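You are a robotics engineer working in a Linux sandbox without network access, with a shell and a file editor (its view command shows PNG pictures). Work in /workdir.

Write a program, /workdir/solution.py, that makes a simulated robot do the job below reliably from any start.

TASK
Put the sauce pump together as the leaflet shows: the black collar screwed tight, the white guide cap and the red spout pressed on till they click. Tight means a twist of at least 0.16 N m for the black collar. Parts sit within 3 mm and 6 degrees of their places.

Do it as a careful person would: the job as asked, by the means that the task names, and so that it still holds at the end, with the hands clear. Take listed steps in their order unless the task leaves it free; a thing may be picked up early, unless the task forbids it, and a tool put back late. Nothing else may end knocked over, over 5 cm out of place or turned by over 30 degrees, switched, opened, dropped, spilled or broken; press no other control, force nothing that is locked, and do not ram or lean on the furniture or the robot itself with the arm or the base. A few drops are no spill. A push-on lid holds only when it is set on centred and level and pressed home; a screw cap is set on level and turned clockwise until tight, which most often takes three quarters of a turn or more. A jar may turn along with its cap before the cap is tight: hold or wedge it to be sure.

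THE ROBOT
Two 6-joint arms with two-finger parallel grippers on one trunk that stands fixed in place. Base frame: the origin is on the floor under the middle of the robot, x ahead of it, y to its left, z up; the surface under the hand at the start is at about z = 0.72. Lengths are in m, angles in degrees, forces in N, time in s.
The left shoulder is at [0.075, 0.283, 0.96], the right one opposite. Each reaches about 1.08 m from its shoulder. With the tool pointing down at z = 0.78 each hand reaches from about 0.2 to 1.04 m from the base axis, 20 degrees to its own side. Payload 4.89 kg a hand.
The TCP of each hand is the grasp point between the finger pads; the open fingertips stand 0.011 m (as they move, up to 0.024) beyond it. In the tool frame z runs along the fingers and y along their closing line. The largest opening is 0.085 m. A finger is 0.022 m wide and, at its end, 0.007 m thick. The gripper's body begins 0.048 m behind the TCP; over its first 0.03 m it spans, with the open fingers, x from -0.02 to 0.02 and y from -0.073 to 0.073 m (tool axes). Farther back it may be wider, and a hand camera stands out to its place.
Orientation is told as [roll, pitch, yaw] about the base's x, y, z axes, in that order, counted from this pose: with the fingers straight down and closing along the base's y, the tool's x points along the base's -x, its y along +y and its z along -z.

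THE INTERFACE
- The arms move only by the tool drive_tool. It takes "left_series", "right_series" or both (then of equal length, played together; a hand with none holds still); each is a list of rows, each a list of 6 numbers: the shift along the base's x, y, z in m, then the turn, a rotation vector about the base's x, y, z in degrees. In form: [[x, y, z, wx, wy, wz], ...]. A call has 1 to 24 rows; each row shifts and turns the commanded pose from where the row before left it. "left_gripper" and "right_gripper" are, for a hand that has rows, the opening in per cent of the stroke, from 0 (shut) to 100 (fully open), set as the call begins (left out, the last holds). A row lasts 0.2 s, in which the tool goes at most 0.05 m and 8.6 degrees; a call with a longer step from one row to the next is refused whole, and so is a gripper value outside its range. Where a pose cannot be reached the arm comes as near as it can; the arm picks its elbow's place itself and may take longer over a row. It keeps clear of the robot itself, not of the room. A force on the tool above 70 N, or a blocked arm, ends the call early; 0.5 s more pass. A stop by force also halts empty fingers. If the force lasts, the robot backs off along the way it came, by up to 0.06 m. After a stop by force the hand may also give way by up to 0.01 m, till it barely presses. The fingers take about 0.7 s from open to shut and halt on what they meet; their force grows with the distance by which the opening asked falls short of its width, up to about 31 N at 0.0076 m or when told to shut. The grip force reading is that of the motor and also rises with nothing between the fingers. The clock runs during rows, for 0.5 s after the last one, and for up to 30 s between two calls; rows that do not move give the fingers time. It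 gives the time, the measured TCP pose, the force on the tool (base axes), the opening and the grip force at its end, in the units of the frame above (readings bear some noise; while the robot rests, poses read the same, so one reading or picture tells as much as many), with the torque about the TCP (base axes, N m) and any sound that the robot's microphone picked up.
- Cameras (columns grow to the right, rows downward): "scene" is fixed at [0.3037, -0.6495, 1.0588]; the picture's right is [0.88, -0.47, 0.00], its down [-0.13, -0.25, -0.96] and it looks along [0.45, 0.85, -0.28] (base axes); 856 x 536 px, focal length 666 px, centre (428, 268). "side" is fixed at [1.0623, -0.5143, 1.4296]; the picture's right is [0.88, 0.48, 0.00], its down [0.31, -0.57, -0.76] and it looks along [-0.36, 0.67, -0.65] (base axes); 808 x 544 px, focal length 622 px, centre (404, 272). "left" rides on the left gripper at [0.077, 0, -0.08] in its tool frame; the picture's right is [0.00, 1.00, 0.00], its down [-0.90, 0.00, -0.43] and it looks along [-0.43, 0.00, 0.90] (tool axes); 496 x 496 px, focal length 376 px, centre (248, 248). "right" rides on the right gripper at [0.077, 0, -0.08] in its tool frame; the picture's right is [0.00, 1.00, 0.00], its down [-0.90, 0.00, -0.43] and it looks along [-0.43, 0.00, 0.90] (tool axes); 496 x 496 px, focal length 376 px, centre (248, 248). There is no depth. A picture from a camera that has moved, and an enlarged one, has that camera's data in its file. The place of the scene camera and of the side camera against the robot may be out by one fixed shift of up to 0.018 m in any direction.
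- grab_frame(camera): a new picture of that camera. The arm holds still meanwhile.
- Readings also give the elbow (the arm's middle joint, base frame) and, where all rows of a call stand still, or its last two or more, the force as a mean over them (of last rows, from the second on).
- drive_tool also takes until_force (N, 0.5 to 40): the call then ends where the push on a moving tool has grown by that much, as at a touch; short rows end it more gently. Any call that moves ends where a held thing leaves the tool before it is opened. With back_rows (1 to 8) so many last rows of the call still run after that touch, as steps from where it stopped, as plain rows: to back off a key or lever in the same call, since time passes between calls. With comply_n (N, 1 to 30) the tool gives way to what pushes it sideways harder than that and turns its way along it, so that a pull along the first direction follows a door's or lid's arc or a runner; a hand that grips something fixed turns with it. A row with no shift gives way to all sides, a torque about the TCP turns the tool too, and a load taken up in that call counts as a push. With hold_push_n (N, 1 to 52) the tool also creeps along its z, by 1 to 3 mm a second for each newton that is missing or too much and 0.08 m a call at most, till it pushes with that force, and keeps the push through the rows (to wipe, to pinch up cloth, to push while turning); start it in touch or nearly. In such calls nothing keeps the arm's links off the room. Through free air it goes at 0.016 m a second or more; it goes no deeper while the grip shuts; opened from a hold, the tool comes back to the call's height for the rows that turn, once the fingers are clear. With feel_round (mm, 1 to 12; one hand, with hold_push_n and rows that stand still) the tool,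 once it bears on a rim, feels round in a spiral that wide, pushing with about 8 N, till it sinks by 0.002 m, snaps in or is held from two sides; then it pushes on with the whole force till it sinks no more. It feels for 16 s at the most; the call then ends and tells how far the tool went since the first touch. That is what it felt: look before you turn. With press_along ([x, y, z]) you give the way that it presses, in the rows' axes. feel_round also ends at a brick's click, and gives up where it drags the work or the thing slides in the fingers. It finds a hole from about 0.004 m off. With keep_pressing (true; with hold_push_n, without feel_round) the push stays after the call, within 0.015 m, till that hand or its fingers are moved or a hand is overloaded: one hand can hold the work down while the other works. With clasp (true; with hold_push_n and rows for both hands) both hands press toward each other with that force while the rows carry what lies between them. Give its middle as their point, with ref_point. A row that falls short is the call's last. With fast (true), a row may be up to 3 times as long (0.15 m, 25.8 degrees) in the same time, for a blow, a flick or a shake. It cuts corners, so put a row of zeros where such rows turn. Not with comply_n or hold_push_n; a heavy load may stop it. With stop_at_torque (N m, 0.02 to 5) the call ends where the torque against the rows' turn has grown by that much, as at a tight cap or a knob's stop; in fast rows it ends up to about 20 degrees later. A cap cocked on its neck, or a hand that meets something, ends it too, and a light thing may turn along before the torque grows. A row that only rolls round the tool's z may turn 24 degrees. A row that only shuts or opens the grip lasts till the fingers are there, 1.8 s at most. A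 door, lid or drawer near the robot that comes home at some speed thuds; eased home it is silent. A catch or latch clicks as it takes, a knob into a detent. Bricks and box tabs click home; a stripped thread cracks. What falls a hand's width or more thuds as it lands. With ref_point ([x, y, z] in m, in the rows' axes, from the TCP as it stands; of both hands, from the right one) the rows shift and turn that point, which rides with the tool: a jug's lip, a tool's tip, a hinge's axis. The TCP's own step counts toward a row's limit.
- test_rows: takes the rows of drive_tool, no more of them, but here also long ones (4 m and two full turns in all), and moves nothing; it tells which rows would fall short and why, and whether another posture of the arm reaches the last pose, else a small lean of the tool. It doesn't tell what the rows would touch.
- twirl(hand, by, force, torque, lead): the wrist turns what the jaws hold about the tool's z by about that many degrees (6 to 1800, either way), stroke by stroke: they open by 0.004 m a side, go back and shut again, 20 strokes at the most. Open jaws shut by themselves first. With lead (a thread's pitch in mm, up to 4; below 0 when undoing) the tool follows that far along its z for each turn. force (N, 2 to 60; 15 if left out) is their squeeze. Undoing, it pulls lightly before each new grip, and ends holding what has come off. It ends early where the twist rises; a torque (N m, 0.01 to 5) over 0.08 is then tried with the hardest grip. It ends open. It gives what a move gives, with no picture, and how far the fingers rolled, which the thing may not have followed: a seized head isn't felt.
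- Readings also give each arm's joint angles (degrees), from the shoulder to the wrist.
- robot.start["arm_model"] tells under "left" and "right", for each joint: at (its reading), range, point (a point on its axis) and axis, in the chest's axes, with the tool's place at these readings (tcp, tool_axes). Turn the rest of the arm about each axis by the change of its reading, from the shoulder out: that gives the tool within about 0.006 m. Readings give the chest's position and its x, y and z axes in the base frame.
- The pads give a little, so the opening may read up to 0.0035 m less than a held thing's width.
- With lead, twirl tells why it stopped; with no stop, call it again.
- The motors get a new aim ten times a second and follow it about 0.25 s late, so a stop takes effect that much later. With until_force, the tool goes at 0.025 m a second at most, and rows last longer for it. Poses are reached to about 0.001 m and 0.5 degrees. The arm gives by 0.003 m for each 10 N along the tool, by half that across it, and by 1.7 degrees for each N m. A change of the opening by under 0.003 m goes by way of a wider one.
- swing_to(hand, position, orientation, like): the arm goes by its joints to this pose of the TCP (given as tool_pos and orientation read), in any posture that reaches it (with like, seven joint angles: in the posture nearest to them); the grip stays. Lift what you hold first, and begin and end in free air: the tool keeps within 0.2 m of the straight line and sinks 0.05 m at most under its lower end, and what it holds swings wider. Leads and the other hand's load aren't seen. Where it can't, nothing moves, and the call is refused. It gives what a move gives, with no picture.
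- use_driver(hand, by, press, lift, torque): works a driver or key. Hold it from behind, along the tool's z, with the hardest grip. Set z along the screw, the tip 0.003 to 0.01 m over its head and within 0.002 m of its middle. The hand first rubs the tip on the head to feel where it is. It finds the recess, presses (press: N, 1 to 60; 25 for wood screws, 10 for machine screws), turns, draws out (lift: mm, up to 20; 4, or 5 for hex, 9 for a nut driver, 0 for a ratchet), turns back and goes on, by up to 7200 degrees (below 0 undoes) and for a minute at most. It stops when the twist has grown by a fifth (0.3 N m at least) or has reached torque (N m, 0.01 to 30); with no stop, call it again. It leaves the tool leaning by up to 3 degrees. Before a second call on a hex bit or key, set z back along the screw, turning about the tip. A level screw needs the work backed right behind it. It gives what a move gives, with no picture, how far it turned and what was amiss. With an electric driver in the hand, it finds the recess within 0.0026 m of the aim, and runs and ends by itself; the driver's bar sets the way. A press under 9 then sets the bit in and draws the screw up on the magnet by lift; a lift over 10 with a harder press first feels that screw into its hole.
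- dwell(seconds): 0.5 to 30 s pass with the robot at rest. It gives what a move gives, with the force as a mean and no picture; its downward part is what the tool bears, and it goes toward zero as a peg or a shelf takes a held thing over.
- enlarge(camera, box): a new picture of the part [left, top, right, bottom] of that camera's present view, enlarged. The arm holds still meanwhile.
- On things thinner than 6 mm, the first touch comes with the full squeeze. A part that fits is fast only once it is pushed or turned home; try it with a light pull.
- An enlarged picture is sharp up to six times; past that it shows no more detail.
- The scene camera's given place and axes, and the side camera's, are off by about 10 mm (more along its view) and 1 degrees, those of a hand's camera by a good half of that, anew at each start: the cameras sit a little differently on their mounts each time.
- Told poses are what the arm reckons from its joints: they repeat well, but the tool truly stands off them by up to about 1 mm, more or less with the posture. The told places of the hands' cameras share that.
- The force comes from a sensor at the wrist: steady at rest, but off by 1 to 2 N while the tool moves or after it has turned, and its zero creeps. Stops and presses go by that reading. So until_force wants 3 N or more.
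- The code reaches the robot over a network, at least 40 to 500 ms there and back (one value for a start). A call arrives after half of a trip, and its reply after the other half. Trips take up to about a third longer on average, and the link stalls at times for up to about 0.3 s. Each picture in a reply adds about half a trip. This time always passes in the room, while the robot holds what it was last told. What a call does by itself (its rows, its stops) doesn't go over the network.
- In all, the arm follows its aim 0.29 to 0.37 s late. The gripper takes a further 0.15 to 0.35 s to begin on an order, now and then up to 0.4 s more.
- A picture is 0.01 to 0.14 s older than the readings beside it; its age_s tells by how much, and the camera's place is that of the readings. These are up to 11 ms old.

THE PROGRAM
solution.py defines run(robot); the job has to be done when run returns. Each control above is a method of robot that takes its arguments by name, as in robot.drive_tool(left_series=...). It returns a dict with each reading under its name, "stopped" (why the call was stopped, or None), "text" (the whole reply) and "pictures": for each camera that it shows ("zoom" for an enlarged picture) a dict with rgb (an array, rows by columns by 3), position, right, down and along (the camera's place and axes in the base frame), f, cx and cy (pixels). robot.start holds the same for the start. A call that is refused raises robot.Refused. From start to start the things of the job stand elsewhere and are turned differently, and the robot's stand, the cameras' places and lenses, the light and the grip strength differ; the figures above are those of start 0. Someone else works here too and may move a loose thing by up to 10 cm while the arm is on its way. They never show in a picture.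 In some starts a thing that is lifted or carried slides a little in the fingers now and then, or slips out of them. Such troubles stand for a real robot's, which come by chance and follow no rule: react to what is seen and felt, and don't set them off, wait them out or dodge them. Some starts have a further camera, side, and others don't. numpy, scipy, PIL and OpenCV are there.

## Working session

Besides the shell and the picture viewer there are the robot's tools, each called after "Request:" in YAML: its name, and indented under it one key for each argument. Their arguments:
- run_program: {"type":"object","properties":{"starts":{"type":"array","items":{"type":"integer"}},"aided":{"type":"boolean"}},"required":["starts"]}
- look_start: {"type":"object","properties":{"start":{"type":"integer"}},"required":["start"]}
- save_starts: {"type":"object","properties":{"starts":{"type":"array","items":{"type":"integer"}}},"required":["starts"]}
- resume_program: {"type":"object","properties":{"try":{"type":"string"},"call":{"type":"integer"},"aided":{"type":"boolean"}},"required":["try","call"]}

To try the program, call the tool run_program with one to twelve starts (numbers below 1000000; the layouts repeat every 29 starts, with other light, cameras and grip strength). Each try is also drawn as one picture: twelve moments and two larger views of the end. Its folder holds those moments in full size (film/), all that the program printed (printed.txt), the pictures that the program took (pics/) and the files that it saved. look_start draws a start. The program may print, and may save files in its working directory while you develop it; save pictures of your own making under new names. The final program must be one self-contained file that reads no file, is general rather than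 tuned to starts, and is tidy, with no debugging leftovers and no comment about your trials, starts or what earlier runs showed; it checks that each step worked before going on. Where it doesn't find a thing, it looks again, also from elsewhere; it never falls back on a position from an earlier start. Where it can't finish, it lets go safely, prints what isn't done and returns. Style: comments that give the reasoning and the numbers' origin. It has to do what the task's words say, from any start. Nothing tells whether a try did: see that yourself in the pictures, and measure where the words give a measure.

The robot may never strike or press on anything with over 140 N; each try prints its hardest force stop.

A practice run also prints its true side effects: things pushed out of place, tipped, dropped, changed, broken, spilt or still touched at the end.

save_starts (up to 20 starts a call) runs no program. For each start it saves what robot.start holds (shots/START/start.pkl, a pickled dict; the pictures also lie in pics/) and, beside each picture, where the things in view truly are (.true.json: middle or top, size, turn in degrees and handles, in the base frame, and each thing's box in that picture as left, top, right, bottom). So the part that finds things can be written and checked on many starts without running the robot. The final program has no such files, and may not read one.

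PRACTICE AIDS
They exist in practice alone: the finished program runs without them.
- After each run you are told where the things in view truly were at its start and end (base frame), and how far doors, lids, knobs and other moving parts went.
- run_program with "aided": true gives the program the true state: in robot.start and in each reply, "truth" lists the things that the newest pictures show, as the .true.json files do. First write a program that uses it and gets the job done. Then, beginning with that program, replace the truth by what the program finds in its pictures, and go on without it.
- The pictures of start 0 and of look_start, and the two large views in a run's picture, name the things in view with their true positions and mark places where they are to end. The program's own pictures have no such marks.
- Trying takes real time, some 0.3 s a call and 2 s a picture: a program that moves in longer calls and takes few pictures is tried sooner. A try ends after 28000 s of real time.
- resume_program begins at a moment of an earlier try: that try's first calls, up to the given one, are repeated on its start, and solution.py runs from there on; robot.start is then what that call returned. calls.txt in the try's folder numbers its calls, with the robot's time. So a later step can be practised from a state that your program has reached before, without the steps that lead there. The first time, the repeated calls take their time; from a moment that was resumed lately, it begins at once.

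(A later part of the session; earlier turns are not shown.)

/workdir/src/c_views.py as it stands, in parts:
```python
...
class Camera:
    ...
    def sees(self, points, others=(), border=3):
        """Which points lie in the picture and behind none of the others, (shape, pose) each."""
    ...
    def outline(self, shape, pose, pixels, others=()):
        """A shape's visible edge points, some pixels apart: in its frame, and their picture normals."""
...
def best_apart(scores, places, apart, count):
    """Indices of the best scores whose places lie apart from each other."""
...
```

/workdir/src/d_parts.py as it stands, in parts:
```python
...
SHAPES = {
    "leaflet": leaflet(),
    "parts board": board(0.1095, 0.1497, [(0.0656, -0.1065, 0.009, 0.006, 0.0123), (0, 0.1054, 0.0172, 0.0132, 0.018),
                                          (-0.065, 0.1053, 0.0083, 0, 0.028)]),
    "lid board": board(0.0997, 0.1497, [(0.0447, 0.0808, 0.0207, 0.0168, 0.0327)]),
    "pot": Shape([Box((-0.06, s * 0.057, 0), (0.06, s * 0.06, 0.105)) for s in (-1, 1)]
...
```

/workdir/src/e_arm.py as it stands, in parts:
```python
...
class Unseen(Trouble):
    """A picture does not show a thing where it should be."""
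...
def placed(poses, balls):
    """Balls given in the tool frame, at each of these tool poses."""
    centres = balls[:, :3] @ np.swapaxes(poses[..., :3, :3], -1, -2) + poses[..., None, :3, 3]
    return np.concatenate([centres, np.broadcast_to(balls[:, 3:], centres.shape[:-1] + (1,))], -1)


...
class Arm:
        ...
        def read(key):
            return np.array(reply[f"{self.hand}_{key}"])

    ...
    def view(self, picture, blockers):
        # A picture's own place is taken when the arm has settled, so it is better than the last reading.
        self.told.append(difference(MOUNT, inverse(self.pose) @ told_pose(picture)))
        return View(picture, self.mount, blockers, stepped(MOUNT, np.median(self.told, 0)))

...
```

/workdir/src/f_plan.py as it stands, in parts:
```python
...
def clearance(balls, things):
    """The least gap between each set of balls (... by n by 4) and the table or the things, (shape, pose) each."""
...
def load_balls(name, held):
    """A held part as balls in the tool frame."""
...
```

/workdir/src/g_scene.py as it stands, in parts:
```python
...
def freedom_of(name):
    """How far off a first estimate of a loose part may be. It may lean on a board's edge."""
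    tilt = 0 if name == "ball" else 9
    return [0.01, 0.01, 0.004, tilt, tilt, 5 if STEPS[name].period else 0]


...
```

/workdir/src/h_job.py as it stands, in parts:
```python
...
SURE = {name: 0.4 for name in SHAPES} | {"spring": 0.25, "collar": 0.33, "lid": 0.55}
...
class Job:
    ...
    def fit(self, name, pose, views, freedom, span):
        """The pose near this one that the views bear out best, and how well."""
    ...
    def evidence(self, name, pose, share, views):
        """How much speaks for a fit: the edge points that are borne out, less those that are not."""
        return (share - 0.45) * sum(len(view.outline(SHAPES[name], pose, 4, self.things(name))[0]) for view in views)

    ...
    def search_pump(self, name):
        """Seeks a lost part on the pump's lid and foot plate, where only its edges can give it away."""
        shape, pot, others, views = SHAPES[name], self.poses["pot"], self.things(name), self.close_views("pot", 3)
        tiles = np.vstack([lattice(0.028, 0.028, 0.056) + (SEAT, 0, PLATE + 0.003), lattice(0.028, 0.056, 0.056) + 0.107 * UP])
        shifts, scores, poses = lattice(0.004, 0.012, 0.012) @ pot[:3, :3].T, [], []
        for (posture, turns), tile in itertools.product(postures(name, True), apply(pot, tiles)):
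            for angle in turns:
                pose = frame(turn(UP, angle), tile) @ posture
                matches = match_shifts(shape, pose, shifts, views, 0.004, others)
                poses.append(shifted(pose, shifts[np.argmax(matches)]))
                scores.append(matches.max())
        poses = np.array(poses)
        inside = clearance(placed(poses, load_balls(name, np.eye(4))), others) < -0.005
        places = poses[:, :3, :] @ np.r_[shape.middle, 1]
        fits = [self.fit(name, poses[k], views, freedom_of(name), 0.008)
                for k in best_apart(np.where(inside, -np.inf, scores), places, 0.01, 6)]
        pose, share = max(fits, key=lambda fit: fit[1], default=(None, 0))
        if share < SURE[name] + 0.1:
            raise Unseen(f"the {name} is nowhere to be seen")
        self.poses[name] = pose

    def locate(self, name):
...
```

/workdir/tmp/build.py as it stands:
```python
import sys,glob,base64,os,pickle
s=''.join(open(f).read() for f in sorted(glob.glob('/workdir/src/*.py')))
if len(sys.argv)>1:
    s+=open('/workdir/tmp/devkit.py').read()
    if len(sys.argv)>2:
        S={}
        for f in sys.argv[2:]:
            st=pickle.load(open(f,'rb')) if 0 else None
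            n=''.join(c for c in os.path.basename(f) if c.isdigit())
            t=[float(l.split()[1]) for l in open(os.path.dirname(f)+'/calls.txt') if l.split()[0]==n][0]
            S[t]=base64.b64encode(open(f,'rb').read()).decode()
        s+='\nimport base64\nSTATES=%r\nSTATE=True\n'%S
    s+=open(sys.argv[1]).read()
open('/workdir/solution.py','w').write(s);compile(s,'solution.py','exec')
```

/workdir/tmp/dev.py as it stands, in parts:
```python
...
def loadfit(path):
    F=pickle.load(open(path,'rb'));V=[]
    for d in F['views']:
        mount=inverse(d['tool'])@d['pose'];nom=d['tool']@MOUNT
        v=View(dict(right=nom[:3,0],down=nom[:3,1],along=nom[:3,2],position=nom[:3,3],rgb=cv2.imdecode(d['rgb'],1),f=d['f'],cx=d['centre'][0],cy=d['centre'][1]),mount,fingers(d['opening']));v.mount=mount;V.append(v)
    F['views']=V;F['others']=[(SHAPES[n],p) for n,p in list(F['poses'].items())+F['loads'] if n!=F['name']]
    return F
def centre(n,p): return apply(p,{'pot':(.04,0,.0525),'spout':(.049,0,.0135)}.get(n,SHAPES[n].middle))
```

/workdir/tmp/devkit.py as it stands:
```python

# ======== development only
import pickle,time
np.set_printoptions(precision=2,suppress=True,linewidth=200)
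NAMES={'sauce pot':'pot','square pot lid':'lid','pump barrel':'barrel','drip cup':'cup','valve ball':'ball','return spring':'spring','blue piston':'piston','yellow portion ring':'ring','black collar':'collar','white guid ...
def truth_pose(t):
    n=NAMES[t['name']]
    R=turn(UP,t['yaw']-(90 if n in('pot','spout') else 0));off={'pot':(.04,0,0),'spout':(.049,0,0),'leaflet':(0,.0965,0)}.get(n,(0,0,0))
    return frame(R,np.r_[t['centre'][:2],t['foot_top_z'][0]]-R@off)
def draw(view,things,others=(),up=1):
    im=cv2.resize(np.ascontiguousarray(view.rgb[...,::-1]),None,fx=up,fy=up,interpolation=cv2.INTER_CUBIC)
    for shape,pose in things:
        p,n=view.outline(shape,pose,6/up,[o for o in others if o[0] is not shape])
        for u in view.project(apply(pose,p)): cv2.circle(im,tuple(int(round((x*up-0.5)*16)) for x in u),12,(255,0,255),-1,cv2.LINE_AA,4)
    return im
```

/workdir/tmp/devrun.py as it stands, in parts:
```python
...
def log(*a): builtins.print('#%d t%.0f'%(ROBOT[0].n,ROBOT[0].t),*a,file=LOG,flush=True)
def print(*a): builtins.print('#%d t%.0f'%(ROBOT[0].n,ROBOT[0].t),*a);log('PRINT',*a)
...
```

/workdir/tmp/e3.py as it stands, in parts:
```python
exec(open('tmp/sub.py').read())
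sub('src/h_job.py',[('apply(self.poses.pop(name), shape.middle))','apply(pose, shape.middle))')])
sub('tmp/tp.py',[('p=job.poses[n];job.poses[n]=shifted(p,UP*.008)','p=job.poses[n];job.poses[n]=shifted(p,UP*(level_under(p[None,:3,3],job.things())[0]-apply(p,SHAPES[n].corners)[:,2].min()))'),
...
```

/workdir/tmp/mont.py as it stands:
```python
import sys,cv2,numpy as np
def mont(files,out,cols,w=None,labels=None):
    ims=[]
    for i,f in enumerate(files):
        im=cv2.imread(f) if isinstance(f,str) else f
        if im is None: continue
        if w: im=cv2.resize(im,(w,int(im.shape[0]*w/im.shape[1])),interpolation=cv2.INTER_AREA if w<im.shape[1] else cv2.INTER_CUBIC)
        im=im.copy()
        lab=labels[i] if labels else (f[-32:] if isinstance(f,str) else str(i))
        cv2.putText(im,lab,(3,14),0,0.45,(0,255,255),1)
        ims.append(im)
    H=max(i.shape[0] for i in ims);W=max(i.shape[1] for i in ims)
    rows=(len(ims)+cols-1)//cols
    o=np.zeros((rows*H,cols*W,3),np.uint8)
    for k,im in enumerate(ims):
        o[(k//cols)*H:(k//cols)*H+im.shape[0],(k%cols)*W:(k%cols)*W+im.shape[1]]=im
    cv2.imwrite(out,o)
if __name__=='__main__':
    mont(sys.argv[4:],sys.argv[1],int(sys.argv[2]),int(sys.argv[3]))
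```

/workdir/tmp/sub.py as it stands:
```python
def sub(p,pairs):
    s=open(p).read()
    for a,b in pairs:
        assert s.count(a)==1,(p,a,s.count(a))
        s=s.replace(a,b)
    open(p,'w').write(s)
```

```bash
cd /workdir; grep -E "FIT|PRINT|PLAN|SURVEY|CHECK" runs/028_start41/log.txt | cut -c1-200 | head -70
```

```text
#375 t962 FIT f001 check ring share 0.19 moved [ 4.9 -6.7 -3.3 -0.5  0.6 -0. ] at [849.5  95.3 871.7] ERR [ 27.6 -83.7  43.7] tilt 1 true 0 1.0s
#375 t962 FIT f002 check ring share 0.24 moved [ 8.8 -2.7 -1.9 11.2  6.8 -0. ] at [853.4  99.3 881.1] ERR [ 32.2 -81.   52.9] tilt 13 true 0 1.1s
#375 t962 CHECK ring False
#381 t976 FIT f003 search_pump ring share 0.80 moved [-2.1  1.1  2.   0.3  0.1 -0. ] at [821.7 179.7 829. ] ERR [-0.3  0.7  1. ] tilt 0 true 0 0.6s
#381 t976 FIT f004 search_pump ring share 0.61 moved [-3.1  9.4 -0.7 -1.1 -0.2  0. ] at [865.2  86.8 826.3] ERR [ 43.1 -92.1  -1.7] tilt 1 true 0 0.5s
#381 t976 FIT f005 search_pump ring share 0.89 moved [-0.8 -1.5  1.7  0.2  0.1  0.1] at [855.6  93.6 840.6] ERR [ 38.1 -90.8   5.6] tilt 90 true 0 0.3s
#381 t976 FIT f006 search_pump ring share 0.48 moved [-0.1  0.3  2.1 -1.7 -0.  -0.8] at [850.4  75.4 841. ] ERR [  28.3 -110.6    6.2] tilt 88 true 0 0.5s
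#381 t976 FIT f007 search_pump ring share 0.42 moved [ 0.1 -0.8  0.1 -1.1 -1.9  4.2] at [712.9 169.7 743. ] ERR [-102.8  -12.3  -91.7] tilt 88 true 0 0.4s
#381 t976 FIT f008 search_pump ring share 0.72 moved [-0.3 -1.   0.8 -0.   0.   0.6] at [853.1 107.4 839.7] ERR [ 36.4 -67.    4.7] tilt 90 true 0 0.3s
#386 t1008 FIT f009 inspect ring share 0.39 moved [-2.7  0.1 -1.1  4.2  3.5 14.6] at [852.9  93.7 839.6] ERR [ 36.6 -89.3   3.9] tilt 96 true 0 1.1s
#386 t1008 PRINT ring: the ring is not where it was expected
#409 t1056 SURVEY 15s {'parts board': [0, 2, 0], 'lid board': [0, 1, 0], 'pot': [0, 0, 0], 'lid': [0, 1, 0], 'barrel': [0, 1, -1], 'collar': [0, 1, 0], 'ball': [0, 1, 0], 'spring': [0, 2, -1], 'piston
#412 t1081 FIT f010 check ring share 0.20 moved [ 5.1 -6.7 -2.9 -0.2  0.2 -0. ] at [849.8  95.3 872.1] ERR [ 27.8 -83.6  44.1] tilt 0 true 0 0.8s
#412 t1081 FIT f011 check ring share 0.24 moved [ 7.9  1.  -8.3  1.1 -5.7  0. ] at [852.5 103.  874.7] ERR [ 29.8 -76.1  46.6] tilt 6 true 0 1.0s
#412 t1081 CHECK ring False
#418 t1094 FIT f012 search_pump ring share 0.75 moved [-1.7  1.1  1.   0.7 -0.4 -0. ] at [822.  179.7 828. ] ERR [-0.   0.6 -0. ] tilt 1 true 0 0.9s
#418 t1094 FIT f013 search_pump ring share 0.97 moved [-0.4  0.1 -1.5 -0.3 -0.2 -0. ] at [868.7  82.8 837.4] ERR [ 42.2 -90.9   2.4] tilt 90 true 0 0.8s
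#418 t1094 FIT f014 search_pump ring share 0.38 moved [-1.7 -0.5  2.7  1.3 -2.3  0.9] at [878.1  91.6 841.6] ERR [ 62.1 -83.8   6.9] tilt 87 true 0 0.9s
#418 t1094 FIT f015 search_pump ring share 0.00 moved [-0.2 -0.1 -0.3  0.1  0.1  0.1] at [858.9 108.3 838.6] ERR [ 40.4 -76.8   3.6] tilt 90 true 0 0.3s
#418 t1094 FIT f016 search_pump ring share 0.48 moved [ 1.7 -0.5 -0.6  0.7  0.  -1. ] at [873.7  82.1 838.3] ERR [  51.6 -103.9    3.3] tilt 91 true 0 0.8s
#418 t1094 FIT f017 search_pump ring share 0.46 moved [ 0.4 -0.8 -2.8 -1.  -1.8  4. ] at [713.1 169.4 740.1] ERR [-102.6  -12.6  -94.7] tilt 88 true 0 0.7s
#422 t1128 FIT f018 inspect ring share 0.29 moved [ -9.   -2.5  -1.8   1.5   1.1 -16.2] at [859.7  80.3 835.7] ERR [ 34.9 -92.3   0.8] tilt 89 true 0 1.0s
#422 t1128 PRINT ring: the ring is not where it was expected
#444 t1176 SURVEY 13s {'parts board': [0, 2, 0], 'lid board': [0, 0, 0], 'pot': [-1, 0, 0], 'lid': [-1, 1, 0], 'barrel': [-1, 1, -1], 'collar': [-1, 1, 0], 'ball': [-1, 1, 0], 'spring': [-1, 2, -1], '
#449 t1202 FIT f019 check ring share 0.21 moved [ 5.7  0.1 -2.5 -0.2  1.6 -0. ] at [849.9 102.3 872.5] ERR [ 28.1 -76.7  44.5] tilt 2 true 0 0.6s
#449 t1202 FIT f020 check ring share 0.22 moved [11.6 -0.7  0.9 -6.7 -3.  -0. ] at [855.8 101.4 883.9] ERR [ 33.5 -76.8  55.8] tilt 7 true 0 0.9s
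#449 t1202 CHECK ring False
#455 t1215 FIT f021 search_pump ring share 0.81 moved [-1.3  1.1  1.7  0.5 -0.1 -0. ] at [821.9 179.8 828.7] ERR [-0.1  0.7  0.7] tilt 0 true 0 1.2s
#455 t1215 FIT f022 search_pump ring share 0.60 moved [-3.2  9.2 -0.8 -1.4 -0.2 -0. ] at [864.7  86.6 826.2] ERR [ 42.6 -92.2  -1.8] tilt 1 true 0 0.9s
#455 t1215 FIT f023 search_pump ring share 0.90 moved [ 1.2  3.1 -1.6  0.2  0.2 -0.2] at [859.1  93.  837.3] ERR [ 41.6 -91.4   2.2] tilt 90 true 0 0.8s
#455 t1215 FIT f024 search_pump ring share 0.00 moved [0. 0. 0. 0. 0. 0.] at [855.   94.3 838.9] ERR [ 38.4 -80.2   3.9] tilt 90 true 0 0.2s
#455 t1215 FIT f025 search_pump ring share 0.52 moved [ 0.7 -0.1  1.6 -1.7  0.  -0.7] at [850.8  75.1 840.5] ERR [  28.7 -110.9    5.7] tilt 88 true 0 1.0s
#455 t1215 FIT f026 search_pump ring share 0.44 moved [ 0.4 -1.5 -0.8 -1.  -1.8  3.8] at [712.7 168.9 742.1] ERR [-103.   -13.2  -92.7] tilt 88 true 0 0.7s
#459 t1253 FIT f027 inspect ring share 0.31 moved [ -8.7  -1.6   4.2   1.6   1.5 -19.1] at [850.4  91.4 841.4] ERR [ 30.9 -94.1   6.1] tilt 92 true 0 1.7s
#459 t1253 PRINT ring: the ring is not where it was expected
#481 t1301 SURVEY 15s {'parts board': [0, 2, 0], 'lid board': [0, 0, 0], 'pot': [0, 0, 0], 'lid': [0, 1, 0], 'barrel': [0, 1, -1], 'collar': [0, 1, 0], 'ball': [0, 1, 0], 'spring': [0, 2, -1], 'piston
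#486 t1329 FIT f028 check ring share 0.21 moved [ 5.3  0.4 -2.3 -0.3  1.5 -0. ] at [850.  102.4 872.7] ERR [ 28.2 -76.6  44.7] tilt 2 true 0 0.8s
#486 t1329 FIT f029 check ring share 0.24 moved [  2.7   6.8 -13.2   1.8  -3.2   0. ] at [847.4 108.9 869.8] ERR [ 25.1 -70.3  41.8] tilt 4 true 0 1.1s
#486 t1329 CHECK ring False
#492 t1343 FIT f030 search_pump ring share 0.81 moved [-1.8  0.9  1.4  0.5 -0.1 -0. ] at [822.1 179.6 828.4] ERR [0.1 0.5 0.4] tilt 1 true 0 1.3s
#492 t1343 FIT f031 search_pump ring share 0.87 moved [-2.3  1.7 -0.4 -2.5 -0.3 -0. ] at [860.6  86.1 826.6] ERR [ 38.6 -92.6  -1.4] tilt 2 true 0 0.9s
#492 t1343 FIT f032 search_pump ring share 0.38 moved [ 0.2  3.2  0.6 -0.   0.1  0.1] at [861.6  80.6 839.5] ERR [ 46.6 -98.4   4.5] tilt 90 true 0 0.7s
#492 t1343 FIT f033 search_pump ring share 0.70 moved [ 1.1 -2.1  2.1 -0.   0.  -0.5] at [858.5  86.7 841. ] ERR [ 41.9 -87.8   6. ] tilt 90 true 0 0.5s
#492 t1343 FIT f034 search_pump ring share 0.49 moved [-0.  -0.3  1.8 -1.4 -0.  -1.1] at [850.6  60.9 840.7] ERR [  28.7 -111.1    5.6] tilt 91 true 0 0.9s
#492 t1343 FIT f035 search_pump ring share 0.44 moved [-0.4 -2.3 -1.5 -1.  -1.7  4. ] at [712.6 168.2 741.4] ERR [-103.1  -13.9  -93.4] tilt 88 true 0 0.5s
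#497 t1386 FIT f036 inspect ring share 0.42 moved [-4.2  9.   2.3  4.7  5.3 -0.2] at [856.4  95.1 828.8] ERR [ 35.1 -84.2   0.8] tilt 5 true 0 1.0s
#497 t1386 PLAN ring None 5.4s
#497 t1386 PRINT ring: no hand can get at the ring
#521 t1443 SURVEY 18s {'parts board': [0, 2, 0], 'lid board': [1, 1, 0], 'pot': [0, 0, 0], 'lid': [0, 1, 0], 'barrel': [0, 1, -1], 'collar': [0, 1, 0], 'ball': [0, 1, 0], 'spring': [0, 2, -1], 'piston
#524 t1470 FIT f037 check ring share 0.08 moved [ 0.3 -0.7  0.4  0.1  0.3 -0. ] at [845.1 101.  875.4] ERR [ 23.1 -78.   47.4] tilt 0 true 0 0.8s
#524 t1470 FIT f038 check ring share 0.24 moved [ 7.9  1.3 -7.7  1.8 -5.  -0. ] at [852.8 103.  875.3] ERR [ 30.2 -76.2  47.3] tilt 5 true 0 0.9s
#524 t1470 CHECK ring False
#530 t1484 FIT f039 search_pump ring share 0.83 moved [-2.3  1.4  1.4  0.6 -0.1  0. ] at [822.  179.7 828.4] ERR [-0.   0.7  0.4] tilt 1 true 0 1.1s
#530 t1484 FIT f040 search_pump ring share 0.51 moved [-2.6  9.3  0.1 -1.3 -0.7 -0. ] at [865.7  86.2 827.1] ERR [ 43.7 -92.7  -0.9] tilt 1 true 0 0.7s
#530 t1484 FIT f041 search_pump ring share 0.96 moved [-1.  -1.7  1.4  0.2  0.1  0.4] at [855.6  93.  840.3] ERR [ 38.1 -91.3   5.3] tilt 90 true 0 0.6s
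#530 t1484 FIT f042 search_pump ring share 0.50 moved [ 0.5  0.1  1.5 -2.1 -0.  -1. ] at [851.1  74.9 840.4] ERR [  29.  -111.1    5.7] tilt 88 true 0 1.0s
#530 t1484 FIT f043 search_pump ring share 0.47 moved [-0.4 -1.5 -1.  -1.  -1.8  3.9] at [712.8 169.1 741.9] ERR [-102.9  -13.   -92.8] tilt 88 true 0 0.6s
#530 t1484 FIT f044 search_pump ring share 0.63 moved [ 3.1 -3.3  1.9 -0.   0.  -5.2] at [856.7 104.8 840.8] ERR [ 40.5 -70.2   5.8] tilt 90 true 0 0.7s
#535 t1525 FIT f045 inspect ring share 0.40 moved [-3.3 -0.6  0.3  4.3  3.6 14.4] at [852.3  92.4 840.6] ERR [ 36.  -90.6   4.9] tilt 96 true 0 1.3s
#535 t1525 PRINT ring: the ring is not where it was expected
#558 t1573 SURVEY 23s {'parts board': [0, 2, 0], 'lid board': [0, 0, 0], 'pot': [-1, 1, 0], 'lid': [-1, 1, 0], 'barrel': [-1, 1, -1], 'collar': [-1, 1, 0], 'ball': [-1, 1, 0], 'spring': [-1, 2, -1], '
#561 t1605 FIT f046 check ring share 0.21 moved [ 5.2  0.1 -2.3 -0.2  1.4 -0. ] at [849.7 102.2 872.7] ERR [ 27.9 -76.8  44.7] tilt 1 true 0 0.8s
#561 t1605 FIT f047 check ring share 0.24 moved [ 8.1  1.  -8.   2.3 -5.1 -0. ] at [852.5 103.1 875. ] ERR [ 29.9 -76.2  47. ] tilt 6 true 0 1.2s
#561 t1605 CHECK ring False
#566 t1618 FIT f048 inspect ring share 0.06 moved [ 0.2 -0.5 -0.6 -1.4  0.   8.1] at [908.8 177.5 732.6] ERR [  85.8    5.4 -102.7] tilt 92 true 0 1.2s
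#572 t1631 FIT f049 search_pump ring share 0.81 moved [-1.9  1.1  1.4  0.6 -0.   0. ] at [821.9 179.9 828.4] ERR [-0.1  0.8  0.4] tilt 1 true 0 1.0s
#572 t1631 FIT f050 search_pump ring share 0.40 moved [ 0.4  0.1  0.8 -0.   1.  -0.8] at [873.8  93.7 839.7] ERR [ 58.8 -85.4   4.6] tilt 91 true 0 0.9s
#572 t1631 FIT f051 search_pump ring share 0.82 moved [-0.3  0.8 -1.2 -0.   0.1 -0.6] at [865.6  88.2 837.6] ERR [ 36.7 -91.9   2.7] tilt 90 true 0 0.8s
#572 t1631 FIT f052 search_pump ring share 0.00 moved [0. 0. 0. 0. 0. 0.] at [864.2  90.  838.9] ERR [ 42.2 -82.    3.9] tilt 90 true 0 0.2s
#572 t1631 FIT f053 search_pump ring share 0.47 moved [ 0.4 -0.2  0.9  0.9 -0.5  0.7] at [832.6  77.8 839.8] ERR [ 14.1 -95.1   4.9] tilt 89 true 0 0.9s
```

```bash
cd /workdir; sed -n 20,80p tmp/dev.py; cat src/c_views.py | sed -n 1,253p
```

```text
    for it in range(rounds):
        sh=make(P);shs=[make({**P,k:P[k]+1e-7}) for k in free]
        H=np.eye(len(free))/sig**2;g=np.array([P0[k]-P[k] for k in free])/sig**2;shares=[]
        for I in inst:
            I['pose'],I['share']=fit_pose(sh,I['pose'],I['views'],I['freedom'],reach,I.get('others',()),I['expected']);pose=I['pose'];shares.append(I['share'])
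            J=[];r=[];w=[]
            for v in I['views']:
                pitch=4/v.scale(apply(pose,sh.middle));eye=apply(inverse(pose),v.eye)
                p,t=sh.edges(eye,pitch);pp=[s.edges(eye,pitch)[0] for s in shs]
                if any(len(x)!=len(p) for x in pp) or not len(p): continue
                uv=v.project(apply(pose,p));n=unit(v.project(apply(pose,p+1e-4*t))-uv)[:,::-1]*[1,-1]
                ok=v.sees(apply(pose,p),I.get('others',()));px=max(1.8,reach*(0.8 if it<rounds-1 else .4)*v.scale(apply(pose,sh.middle)))
                o,c=v.find_edges(uv,n,px)
                J.append(np.c_[np.array([np.sum((v.project(apply(pose,x))-uv)*n,1)/1e-7 for x in pp]).T,np.array([np.sum((v.project(apply(nudged(pose,s),p))-uv)*n,1)/1e-6 for s in np.eye(6)*1e-6]).T]);r.append(o);w.append(c*ok/(1+(o/px*1.5)**2)**2/9)
            if not J: continue
            J,r,w=np.vstack(J),np.concatenate(r),np.concatenate(w);k=len(free)
            A=J.T@(J*w[:,None]);b=J.T@(r*w);st=1/np.maximum(np.r_[I['freedom'][:3],np.radians(I['freedom'][3:])],1e-7)**2
            gap=inverse(pose)@I['expected'];A[k:,k:]+=np.diag(st);b[k:]+=st*np.r_[gap[:3,3],Rotation.from_matrix(gap[:3,:3]).as_rotvec()]
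            S=A[:k,k:]@np.linalg.inv(A[k:,k:]);H+=A[:k,:k]-S@A[k:,:k];g+=b[:k]-S@b[k:]
        d=np.linalg.solve(H,g)
        for k,x in zip(free,d): P[k]+=x
        if verbose and it in(0,rounds-2,rounds-1): print(it,{k:round(P[k]*1000,2) for k in free},'share %.2f min %.2f'%(np.median(shares),min(shares)))
    return P
import os
if os.path.exists('/workdir/data/mounts.pkl'): MOUNTS=pickle.load(open('/workdir/data/mounts.pkl','rb'))
FING=[(Shape([Box((-.013,s*.042,-.06),(.013,s*.07,.0115)) for s in(-1,1)]),np.eye(4))]
def views(D,s,kind):
    return [View(v['pic'],MOUNTS[s,v['hand']],fingers(.085)) for v in D['views'] if v['kind']==kind]
_draw0=draw
exec(open('/workdir/tmp/devkit.py').read());draw=_draw0
import json
def runview(path,mount,opening=None):
    j=json.load(open(path[:-4]+'.json'));j['rgb']=cv2.imread(path)[...,::-1].copy()
    return View(j,mount,fingers(opening) if opening else [])
def loadfit(path):
    F=pickle.load(open(path,'rb'));V=[]
    for d in F['views']:
        mount=inverse(d['tool'])@d['pose'];nom=d['tool']@MOUNT
        v=View(dict(right=nom[:3,0],down=nom[:3,1],along=nom[:3,2],position=nom[:3,3],rgb=cv2.imdecode(d['rgb'],1),f=d['f'],cx=d['centre'][0],cy=d['centre'][1]),mount,fingers(d['opening']));v.mount=mount;V.append(v)
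    F['views']=V;F['others']=[(SHAPES[n],p) for n,p in list(F['poses'].items())+F['loads'] if n!=F['name']]
    return F
def centre(n,p): return apply(p,{'pot':(.04,0,.0525),'spout':(.049,0,.0135)}.get(n,SHAPES[n].middle))


# ---------------------------------------------------------------- pictures

# The hand cameras' nominal place in the tool frame: its columns are right, down and along.
MOUNT = frame(np.array([[0, 1, 0], [-0.9026, 0, -0.4305], [-0.4305, 0, 0.9026]]).T, [0.077, 0, -0.08])
PICTURE, FOCAL = 496, 376.0


def look_up(image, uv):
    """The image's values at pixel places uv (any shape by 2); zero outside of it."""
    flat = (uv.reshape(-1, 2) - 0.5).astype(np.float32)
    padded = np.resize(flat, (-(-len(flat) // 1024) or 1, 1024, 2))
    values = cv2.remap(image, padded, None, cv2.INTER_LINEAR)
    return values.reshape(-1, *image.shape[2:])[:len(flat)].reshape(uv.shape[:-1] + image.shape[2:])


class Camera:
    """A hand camera with its tool at some pose, and what on the hand stands in its way."""

    def __init__(self, tool, mount, blockers, f=FOCAL, centre=(PICTURE / 2, PICTURE / 2), size=(PICTURE, PICTURE)):
        self.tool, self.pose = tool, tool @ mount
        self.eye = self.pose[:3, 3]
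        self.f, self.centre, self.size = f, np.array(centre), np.array(size)
        self.blockers = [(shape, tool @ at) for shape, at in blockers]

    def project(self, points):
        p = apply(inverse(self.pose), points)
        return self.centre + self.f * p[..., :2] / np.maximum(p[..., 2:], 1e-3)

    def scale(self, point):
        """Pixels to the metre at this point."""
        return self.f / max((point - self.eye) @ self.pose[:3, 2], 0.02)

    def sees(self, points, others=(), border=3):
        """Which points lie in the picture and behind none of the others, (shape, pose) each."""
        uv = self.project(points)
        seen = np.all((uv > border) & (uv < self.size - border), -1)
        ways = unit(points - self.eye)
        for grow, things in ((0.002, self.blockers), (-0.0003, others)):
            for shape, pose in things:
                middle = apply(pose, shape.middle) - self.eye
                near = seen & (middle @ middle - (ways @ middle) ** 2 < (shape.extent + 0.002) ** 2)
                if near.any():
                    back = inverse(pose)
                    seen[near] = ~shape.hides(apply(back, points[near]), apply(back, self.eye), grow)
        return seen

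    def outline(self, shape, pose, pixels, others=()):
        """A shape's visible edge points, some pixels apart: in its frame, and their picture normals."""
        pitch = pixels / self.scale(apply(pose, shape.middle))
        points, tangents = shape.edges(apply(inverse(pose), self.eye), pitch)
        way = self.project(apply(pose, points + 1e-4 * tangents)) - self.project(apply(pose, points))
        seen = self.sees(apply(pose, points), others)
        return points[seen], unit(way[seen])[:, ::-1] * [1, -1]


def told_pose(picture):
    axes = Rotation.from_matrix(np.array([picture[k] for k in ("right", "down", "along")]).T).as_matrix()
    return frame(axes, picture["position"])


class View(Camera):
    """One picture of a hand camera, which is told to sit at one place on the tool and truly sits at another."""

    def __init__(self, picture, mount, blockers=(), told_mount=MOUNT):
        self.rgb = picture["rgb"]
        super().__init__(told_pose(picture) @ inverse(told_mount), mount, blockers,
                         picture["f"], (picture["cx"], picture["cy"]), self.rgb.shape[1::-1])
        self.smooth = cv2.GaussianBlur(self.rgb.astype(np.float32) + 25, (0, 0), 0.9)
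        self._grain = {}

    def grain(self, blur):
        """How clearly, and which way, an edge runs at each pixel: cosine and sine of twice its angle."""
        blur = round(blur * 2) / 2
        if blur not in self._grain:
            dx, dy = (cv2.Sobel(np.log(self.smooth), -1, *d, scale=1 / 8) for d in ((1, 0), (0, 1)))
            xx, yy, xy = (dx * dx).sum(2), (dy * dy).sum(2), (dx * dy).sum(2)
            field = np.dstack([xx - yy, 2 * xy]) / (xx + yy + 0.04 ** 2)[..., None]
            self._grain[blur] = cv2.GaussianBlur(field, (0, 0), blur) if blur else field
        return self._grain[blur]

    def edge_match(self, uv, normals, blur=0.0):
        """From -1 to 1: how well the picture's edges at uv agree with these normals."""
        double = np.c_[normals[:, 0] ** 2 - normals[:, 1] ** 2, 2 * normals[:, 0] * normals[:, 1]]
        return np.sum(look_up(self.grain(blur), uv) * double, -1)

    def find_edges(self, uv, normals, reach):
        """For each point, the offset along its normal to the likeliest edge nearby, and its clearness."""
        steps = np.arange(-int(reach) - 3, int(reach) + 4)
        along = uv[:, None, None] + steps[None, :, None, None] * normals[:, None, None]
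        along = along + np.array([-1.5, 0, 1.5])[:, None] * (normals[:, ::-1] * [1, -1])[:, None, None]
        colours = look_up(self.smooth, np.clip(along, 0.5, self.size - 0.5)).mean(2)
        slope = np.linalg.norm(colours[:, 2:] - colours[:, :-2], axis=2)
        before, here, after = slope[:, :-2], slope[:, 1:-1], slope[:, 2:]
        # Contrast is taken in log brightness, which makes edges alike in light and in shade.
        contrast = np.linalg.norm(np.log(colours[:, 3:-1] / colours[:, 1:-3]), axis=2) / 2
        clear = contrast ** 2 / (contrast ** 2 + 0.04 ** 2) * ((here >= before) & (here > after))
        offset = steps[2:-2] + 0.5 * (before - after) / np.minimum(before - 2 * here + after, -1e-9)
        best = np.argmax(clear * contrast ** 0.3 * np.exp(-np.clip(offset / reach, -9, 9) ** 2), 1)
        rows = np.arange(len(uv))
        return np.clip(offset[rows, best], -reach - 2, reach + 2), clear[rows, best]


def fit_pose(shape, pose, views, freedom, reach, others=(), expected=None):
    """Moves a shape until its edges lie on those of the pictures.

    freedom holds the standard deviations of the three shifts (m) and three turns (degrees) about
    the expected pose, in the shape's axes; reach is how far (m) edges are first sought.
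    Returns the pose and the share of the shape's visible edges that the pictures bear out."""
    expected = pose if expected is None else expected
    stiffness = 1 / np.maximum(np.r_[freedom[:3], np.radians(freedom[3:])], 1e-7)
    share = 0.0
    for shrink in (1, 1, 0.7, 0.5, 0.35, 0.25, 0.15, 0.1):
        slopes, offsets, weights, widths = [], [], [], []
        for view in views:
            points, normals = view.outline(shape, pose, 4, others)
            if len(points) < 4:
                continue
            uv = view.project(apply(pose, points))
            pixels = max(reach * shrink * view.scale(apply(pose, shape.middle)), 1.8)
            offset, clear = view.find_edges(uv, normals, pixels)
            moved = [view.project(apply(nudged(pose, step), points)) for step in np.eye(6) * 1e-5]
            slopes.append(np.sum((np.array(moved) - uv) * normals, 2).T / 1e-5)
            offsets.append(offset)
            weights.append(clear)
            widths.append(np.full(len(uv), pixels / 2.5))
        if not slopes:
            return pose, 0.0
        slope, offset, clear, width = (np.concatenate(x) for x in (slopes, offsets, weights, widths))
        gap = inverse(pose) @ expected
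        pull = np.r_[gap[:3, 3], Rotation.from_matrix(gap[:3, :3]).as_rotvec()]
        step = np.zeros(6)
        for _ in range(4):
            # Neighbouring edge points err alike, so each counts as a measurement of only 3 pixels.
            weight = clear / (1 + ((offset - slope @ step) / width) ** 2) ** 2 / np.maximum(width, 3) ** 2
            step = np.linalg.solve(slope.T @ (slope * weight[:, None]) + np.diag(stiffness ** 2),
                                   slope.T @ (offset * weight) + stiffness ** 2 * pull)
        pose = nudged(pose, step)
        share = float(np.mean(clear * (np.abs(offset - slope @ step) < np.maximum(width * 1.5, 1.2))))
    return pose, share


def lattice(step, x, y, z=0.0):
    """Shifts on a grid of this step, out to x, y and z either way."""
    ticks = [np.arange(-int(half / step + 1e-6), int(half / step + 1e-6) + 1) * step for half in (x, y, z)]
    return np.stack(np.meshgrid(*ticks, indexing="ij"), -1).reshape(-1, 3)


def match_shifts(shape, pose, shifts, views, step, others=()):
    """How well the shape's edges match the pictures at each shift of a grid with this step."""
    total, count = np.zeros(len(shifts)), 1e-9
    for view in views:
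        scale = view.scale(apply(pose, shape.middle))
        points, normals = view.outline(shape, pose, max(4, scale * shape.extent / 12), others)
        if len(points):
            blur = 0.35 * step * scale
            uv = view.project(apply(pose, points)[None] + shifts[:, None])
            total += view.edge_match(uv, normals, blur).sum(1) * np.hypot(1, blur / 2)
            count += len(points)
    return total / count


def best_apart(scores, places, apart, count):
    """Indices of the best scores whose places lie apart from each other."""
    scores, chosen = np.array(scores, float), []
    while len(chosen) < count and np.isfinite(scores).any():
        chosen.append(int(np.argmax(scores)))
        scores[np.linalg.norm(places - places[chosen[-1]], axis=1) < apart] = -np.inf
    return chosen


def match_mirror(ball, pose, shifts, view, others):
    """How well a picture correlates with a mirror ball at each shift. The ball's rim mirrors what it
    rests on and hardly shows; its top mirrors the grey ceiling and the lamps."""
    centre = apply(pose, ball.middle)
    way, disc = unit(view.eye - centre), lattice(0.2, 1.5, 1.5)
    disc = disc[np.linalg.norm(disc, axis=1) < 1.5] @ align(UP, way).T
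    disc = disc[view.sees(centre + ball.radius * (disc + way), others)]
    if len(disc) < 80:      # under half of it is in view
        return np.full(len(shifts), np.nan)
    bulge = np.sqrt(np.maximum(1 - np.sum(disc ** 2, 1), 0))
    rise = np.where(bulge > 0, 2 * bulge * (disc[:, 2] + bulge * way[2]) - way[2], -1)      # of the mirrored ray
    logs = np.log(look_up(view.smooth, np.clip(view.project(centre + ball.radius * disc + shifts[:, None]), 1, view.size - 1)))
    total = 0
    for weight, seen, expected in ((0.6, logs.min(2) - logs.max(2), np.clip(2 * rise + 0.2, 0, 1)),      # greyness
                                   (0.4, logs.min(2), np.maximum(rise, 0) ** 2)):                         # whiteness
        seen = seen - seen.mean(1, keepdims=True)
        total += weight * (seen @ unit(expected - expected.mean())) / np.sqrt(np.sum(seen ** 2 + 0.05 ** 2, 1))
    return total


def fit_ball(ball, pose, views, span, others):
    """The pose of the ball as it rests within this span (m), and how well it matches."""
    for step in (span / 7, span / 28):
        shifts = lattice(step, 7 * step, 7 * step)
        shifts[:, 2] = level_under(pose[:3, 3] + shifts, others, 0.003) - pose[2, 3]
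        matches = [match_mirror(ball, pose, shifts, view, others) for view in views]
        matches = [match for match in matches if np.isfinite(match[0])]
        if not matches:
            return pose, 0.0
        scores = np.mean(matches, 0)
        best = np.argmax(scores + 0.7 * match_shifts(ball, pose, shifts, views, step, others))
        pose = shifted(pose, shifts[best])
    return pose, float(scores[best])


def level_under(points, things, grow=0.0):
    """The height of the table at these places, or of a board or the pot's foot plate if that is there."""
    points = np.c_[points[:, :2], np.full(len(points), TABLE + PLATE / 2)]
    plates = [shape.distance(apply(inverse(pose), points)) for shape, pose in things if shape in PLATES]
    return TABLE + PLATE * (np.min(plates + [np.ones(len(points))], 0) < grow)


def fit_widely(shape, pose, views, freedom, span, others, count=3):
    """fit_pose from this pose and the likeliest few others, out to this span (m) and as far as the turns are free."""
    if isinstance(shape, Ball) and pose[2, 3] < TABLE + 1.5 * PLATE:       # in the fingers, its rim shows well
        return [fit_ball(shape, pose, views, span, others)]
    step = span / 5
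    shifts = lattice(step, span, span, min(freedom[2], span) * 2 / 3)
    angle = min(np.degrees(2.5 * step / shape.extent), 12)
    turns = [np.eye(4)] + [turned_about(shape.middle, axis, sign * angle)
                           for axis, free in zip(np.eye(3), freedom[3:]) if free > angle / 3 for sign in (-1, 1)]
    starts = pose @ np.array(turns)
    scores = np.concatenate([match_shifts(shape, start, shifts, views, step, others) for start in starts])
    starts = np.repeat(starts, len(shifts), 0)
    starts[:, :3, 3] += np.tile(shifts, (len(turns), 1))
    places = (starts[:, :3, :] @ np.c_[shape.middle + np.eye(3) * shape.extent, np.ones(3)].T).reshape(-1, 9)
    return [fit_pose(shape, start, views, freedom, max(1.3 * step, 0.0012), others, pose)
            for start in [pose, *starts[best_apart(scores, places, 4 * step, count)]]]


def pad_edges():
    """The straight edges of the wide open finger pads, in the tool frame (measured on zoomed pictures)."""
    one = [((0.011, 0.0491, 0.005), (0.011, 0.0491, -0.025)), ((0.011, 0.0441, 0.005), (0.011, 0.0441, -0.025)),
           ((-0.011, 0.0426, 0.005), (-0.011, 0.0426, -0.025)), ((-0.005, 0.0426, 0.0113), (0.005, 0.0426, 0.0113)),
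           ((0.0095, 0.0435, 0.00987), (0.0095, 0.048, 0.00987)), ((0.011, 0.0446, -0.02615), (0.011, 0.048, -0.02615))]
    return Shape([Box((0, 0, 0), (1e-3, 1e-3, 1e-3))], lines=one + [np.multiply(line, (1, -1, 1)) for line in one])


def measure_mount(views):
    """Where a hand camera truly sits on its tool, from views of its open fingers, and how sure that is."""
    for view in views:
        view.pose, view.eye = MOUNT, MOUNT[:3, 3]
    pads, shifts, fits = pad_edges(), lattice(0.002, 0.022, 0.022, 0.022), []
    for k in best_apart(match_shifts(pads, np.eye(4), shifts, views, 0.002), shifts, 0.003, 12):
        near = shifts[k] + lattice(0.0005, 0.002, 0.002, 0.002)
        start = frame(origin=near[np.argmax(match_shifts(pads, np.eye(4), near, views, 0.0005))])
        fits.append(fit_pose(pads, start, views, [0.01] * 3 + [1] * 3, 0.001))
        if fits[-1][1] > 0.9:
            break
    pose, share = max(fits, key=lambda fit: fit[1])
    return inverse(pose) @ MOUNT, share
```

```bash
cd /workdir; cat > tmp/t41.py <<'EOF'
exec(open('tmp/dev.py').read())
import re
for run in sys.argv[1:]:
  for l in open(f'runs/{run}/log.txt'):
    m=re.search(r'(#\d+) .*FIT (f\d+) search_pump',l)
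    if m:
        F=loadfit(f'runs/{run}/{m[2]}.pkl');n=F['name']
        cnt=[len(v.outline(SHAPES[n],F['found'],4,F['others'])[0]) for v in F['views']]
        g=clearance(placed(F['found'],load_balls(n,np.eye(4))),F['others'])
        print(m[1],m[2],n,'%.2f'%F['share'],cnt,'ev %.1f'%((F['share']-.45)*sum(cnt)),'gap %.1f'%(g*1e3),'err %.0f'%(1e3*np.linalg.norm(centre(n,F['found'])-F['truth']['centre'])))
EOF
python3 tmp/t41.py 027_start34 028_start41
```

```text
#131 f003 collar 0.37 [184, 220, 288] ev -55.0 gap -1.5 err 57
#131 f004 collar 0.76 [203, 224, 246] ev 208.7 gap 0.7 err 0
#131 f005 collar 0.32 [210, 217, 248] ev -89.8 gap -1.2 err 46
#131 f006 collar 0.36 [193, 212, 276] ev -62.3 gap -1.9 err 81
#131 f007 collar 0.36 [115, 223, 300] ev -58.0 gap 2.3 err 49
#131 f008 collar 0.31 [199, 207, 272] ev -95.0 gap -0.6 err 96
#381 f003 ring 0.80 [135, 107, 116] ev 126.3 gap 1.9 err 1
#381 f004 ring 0.61 [2, 16, 0] ev 2.8 gap -4.5 err 102
#381 f005 ring 0.89 [0, 11, 0] ev 4.9 gap -4.3 err 99
#381 f006 ring 0.48 [13, 98, 23] ev 4.3 gap 0.0 err 114
#381 f007 ring 0.42 [91, 92, 100] ev -8.7 gap -0.8 err 138
#381 f008 ring 0.72 [10, 0, 4] ev 3.8 gap -3.2 err 76
#418 f012 ring 0.75 [125, 126, 107] ev 108.2 gap 0.8 err 1
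#418 f013 ring 0.97 [0, 0, 11] ev 5.7 gap -4.5 err 100
#418 f014 ring 0.38 [43, 20, 23] ev -5.7 gap 1.1 err 105
#418 f015 ring 0.00 [3, 0, 0] ev -1.4 gap -4.8 err 87
#418 f016 ring 0.48 [18, 0, 56] ev 2.3 gap -0.7 err 116
#418 f017 ring 0.46 [79, 99, 92] ev 2.3 gap -1.1 err 140
#455 f021 ring 0.81 [135, 107, 117] ev 127.5 gap 1.6 err 1
#455 f022 ring 0.60 [2, 16, 0] ev 2.7 gap -4.4 err 102
#455 f023 ring 0.90 [4, 12, 0] ev 7.2 gap -4.6 err 100
#455 f024 ring 0.00 [0, 0, 0] ev -0.0 gap -4.8 err 89
#455 f025 ring 0.52 [12, 96, 23] ev 8.7 gap 0.4 err 115
#455 f026 ring 0.44 [90, 92, 100] ev -2.8 gap -0.2 err 139
#492 f030 ring 0.81 [134, 107, 117] ev 130.1 gap 1.3 err 1
#492 f031 ring 0.87 [0, 18, 0] ev 7.5 gap -4.3 err 100
#492 f032 ring 0.38 [14, 38, 0] ev -3.4 gap -4.2 err 109
#492 f033 ring 0.70 [5, 9, 0] ev 3.6 gap -4.2 err 97
#492 f034 ring 0.49 [13, 96, 24] ev 5.1 gap 0.6 err 115
#492 f035 ring 0.44 [90, 92, 100] ev -2.8 gap -0.1 err 140
#530 f039 ring 0.83 [134, 107, 116] ev 134.0 gap 1.3 err 1
#530 f040 ring 0.51 [4, 19, 0] ev 1.3 gap -4.7 err 102
#530 f041 ring 0.96 [0, 11, 0] ev 5.7 gap -4.4 err 99
#530 f042 ring 0.50 [13, 98, 23] ev 7.0 gap 0.2 err 115
#530 f043 ring 0.47 [90, 92, 100] ev 5.1 gap -0.8 err 139
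#530 f044 ring 0.63 [26, 0, 7] ev 6.1 gap -4.7 err 81
#572 f049 ring 0.81 [107, 127, 122] ev 129.3 gap 1.3 err 1
#572 f050 ring 0.40 [17, 28, 0] ev -2.1 gap 0.6 err 104
#572 f051 ring 0.82 [19, 0, 0] ev 7.0 gap -4.5 err 99
#572 f052 ring 0.00 [0, 0, 0] ev -0.0 gap -3.9 err 92
#572 f053 ring 0.47 [64, 19, 60] ev 3.1 gap -4.8 err 96
#572 f054 ring 0.39 [82, 96, 112] ev -17.4 gap 1.5 err 127
#609 f058 ring 0.83 [125, 126, 107] ev 136.0 gap 0.9 err 1
#609 f059 ring 0.97 [0, 0, 12] ev 6.3 gap -4.2 err 100
#609 f060 ring 0.29 [13, 0, 27] ev -6.3 gap -4.5 err 106
#609 f061 ring 0.35 [29, 11, 17] ev -5.6 gap 1.3 err 103
#609 f062 ring 0.00 [0, 0, 0] ev -0.0 gap -5.8 err 87
#609 f063 ring 0.47 [86, 107, 78] ev 4.3 gap 1.5 err 123
#646 f067 ring 0.80 [134, 107, 116] ev 125.5 gap 1.4 err 1
#646 f068 ring 0.55 [4, 19, 0] ev 2.3 gap -4.7 err 102
#646 f069 ring 0.89 [0, 11, 0] ev 4.8 gap -4.5 err 99
#646 f070 ring 0.50 [12, 98, 23] ev 6.5 gap 0.4 err 115
#646 f071 ring 0.46 [91, 92, 100] ev 1.5 gap -0.7 err 139
#646 f072 ring 0.70 [47, 0, 5] ev 13.2 gap -4.7 err 81
```

```bash
cd /workdir; cat > /tmp/e2.py <<'EOF'
exec(open('tmp/sub.py').read())
sub('src/h_job.py',[('''        inside = clearance(placed(poses, load_balls(name, np.eye(4))), others) < -0.005
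''','''        inside = clearance(placed(poses, load_balls(name, np.eye(4))), others) < -0.005
        scores *= np.mean([view.sees(poses[:, :3, :] @ np.r_[shape.middle, 1], others) for view in views], 0) ** 0.5
'''),
('''        pose, share = max(fits, key=lambda fit: fit[1], default=(None, 0))
        if share < SURE[name] + 0.1:
            raise Unseen(f"the {name} is nowhere to be seen")
        self.poses[name] = pose
''','''        evidence = [self.evidence(name, *fit, views) for fit in fits]
        if max(evidence, default=0) < 25:       # chance gives up to 15, a part in full view over 100
            raise Unseen(f"the {name} is nowhere to be seen")
        self.poses[name] = fits[np.argmax(evidence)][0]
''')])
EOF
python3 /tmp/e2.py; grep -n "def search_pump" -A26 src/h_job.py
```

```text
216:    def search_pump(self, name):
217-        """Seeks a lost part on the pump's lid and foot plate, where only its edges can give it away."""
218-        shape, pot, others, views = SHAPES[name], self.poses["pot"], self.things(name), self.close_views("pot", 3)
219-        tiles = np.vstack([lattice(0.028, 0.028, 0.056) + (SEAT, 0, PLATE + 0.003), lattice(0.028, 0.056, 0.056) + 0.107 * UP])
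220-        shifts, scores, poses = lattice(0.004, 0.012, 0.012) @ pot[:3, :3].T, [], []
221-        for (posture, turns), tile in itertools.product(postures(name, True), apply(pot, tiles)):
222-            for angle in turns:
223-                pose = frame(turn(UP, angle), tile) @ posture
224-                matches = match_shifts(shape, pose, shifts, views, 0.004, others)
225-                poses.append(shifted(pose, shifts[np.argmax(matches)]))
226-                scores.append(matches.max())
227-        poses = np.array(poses)
228-        inside = clearance(placed(poses, load_balls(name, np.eye(4))), others) < -0.005
229-        scores *= np.mean([view.sees(poses[:, :3, :] @ np.r_[shape.middle, 1], others) for view in views], 0) ** 0.5
230-        places = poses[:, :3, :] @ np.r_[shape.middle, 1]
231-        fits = [self.fit(name, poses[k], views, freedom_of(name), 0.008)
232-                for k in best_apart(np.where(inside, -np.inf, scores), places, 0.01, 6)]
233-        evidence = [self.evidence(name, *fit, views) for fit in fits]
234-        if max(evidence, default=0) < 25:       # chance gives up to 15, a part in full view over 100
235-            raise Unseen(f"the {name} is nowhere to be seen")
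236-        self.poses[name] = fits[np.argmax(evidence)][0]
237-
238-    def locate(self, name):
239-        """Measures a loose part where the survey has shown it, or else seeks it on the pump if it has been dropped."""
240-        try:
241-            if name not in self.poses:
242-                raise Unseen(f"the {name} is nowhere to be seen")
```

```bash
cd /workdir; cat > /tmp/e3.py <<'EOF'
exec(open('tmp/sub.py').read())
sub('src/h_job.py',[('''        inside = clearance(placed(poses, load_balls(name, np.eye(4))), others) < -0.005
        scores *= np.mean([view.sees(poses[:, :3, :] @ np.r_[shape.middle, 1], others) for view in views], 0) ** 0.5
        places = poses[:, :3, :] @ np.r_[shape.middle, 1]
        fits = [self.fit(name, poses[k], views, freedom_of(name), 0.008)
                for k in best_apart(np.where(inside, -np.inf, scores), places, 0.01, 6)]
''','''        places = poses[:, :3, :] @ np.r_[shape.middle, 1]
        scores = np.array(scores) * np.sqrt(np.mean([view.sees(places, others) for view in views], 0))
        scores[clearance(placed(poses, load_balls(name, np.eye(4))), others) < -0.005] = -np.inf
        fits = [self.fit(name, poses[k], views, freedom_of(name), 0.008) for k in best_apart(scores, places, 0.01, 6)]
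''')])
EOF
python3 /tmp/e3.py; python3 tmp/build.py tmp/devrun.py runs/024_start44/state_spout387.pkl runs/024_start41/state_ring369.pkl runs/024_start32/state_lid123.pkl runs/024_start46/state_spring245.pkl
```

```text
(no output)
```

Request:
resume_program:
  try: "024_start41"
  call: 369
  aided: true

```text
start 41: the program ran to its end; ended at 1103 s after 71 calls; force stops 0; side effects: none; picture: runs/029_start41/film.png
truly, at the start (base frame, m): sauce pot middle [0.808, 0.117, 0.772], turned -113.0 degrees; square pot lid middle [0.997, 0.415, 0.742], turned 127.0 degrees; pump barrel middle [0.985, 0.178, 0.791], turned 132.0 degrees; drip cup middle [0.912, 0.285, 0.743], turned -142.0 degrees; valve ball middle [0.61, 0.167, 0.728], turned 85.0 degrees; return spring middle [0.646, -0.182, 0.77], turned 170.0 degrees; blue piston middle [0.716, -0.113, 0.769], turned 38.0 degrees; yellow portion ring middle [0.71, 0.285, 0.727], turned 153.0 degrees; black collar middle [0.455, 0.054, 0.734], turned 76.0 degrees; white guide cap middle [0.508, 0.12, 0.726], turned -27.0 degrees; red spout middle [0.488, -0.124, 0.738], turned -66.0 degrees; pump parts board middle [0.612, -0.025, 0.734], turned -135.0 degrees; leaflet middle [0.983, -0.13, 0.853], turned -140.0 degrees; pot lid board middle [0.953, 0.302, 0.736], turned -139.0 degrees
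truly, at the end (base frame, m): sauce pot middle [0.809, 0.119, 0.772], turned -116.0 degrees; square pot lid middle [0.845, 0.101, 0.831], turned 65.0 degrees; pump barrel middle [0.845, 0.101, 0.807], turned 93.0 degrees; drip cup middle [0.746, 0.149, 0.745], turned -173.0 degrees; blue piston middle [0.846, 0.1, 0.878], turned 41.0 degrees; yellow portion ring middle [0.845, 0.101, 0.882], turned 147.0 degrees; black collar middle [0.845, 0.101, 0.844], turned 57.0 degrees; white guide cap middle [0.845, 0.101, 0.869], turned -9.0 degrees; red spout middle [0.802, 0.122, 0.921], turned -116.0 degrees
#440 t1103 The pump is put together.
```

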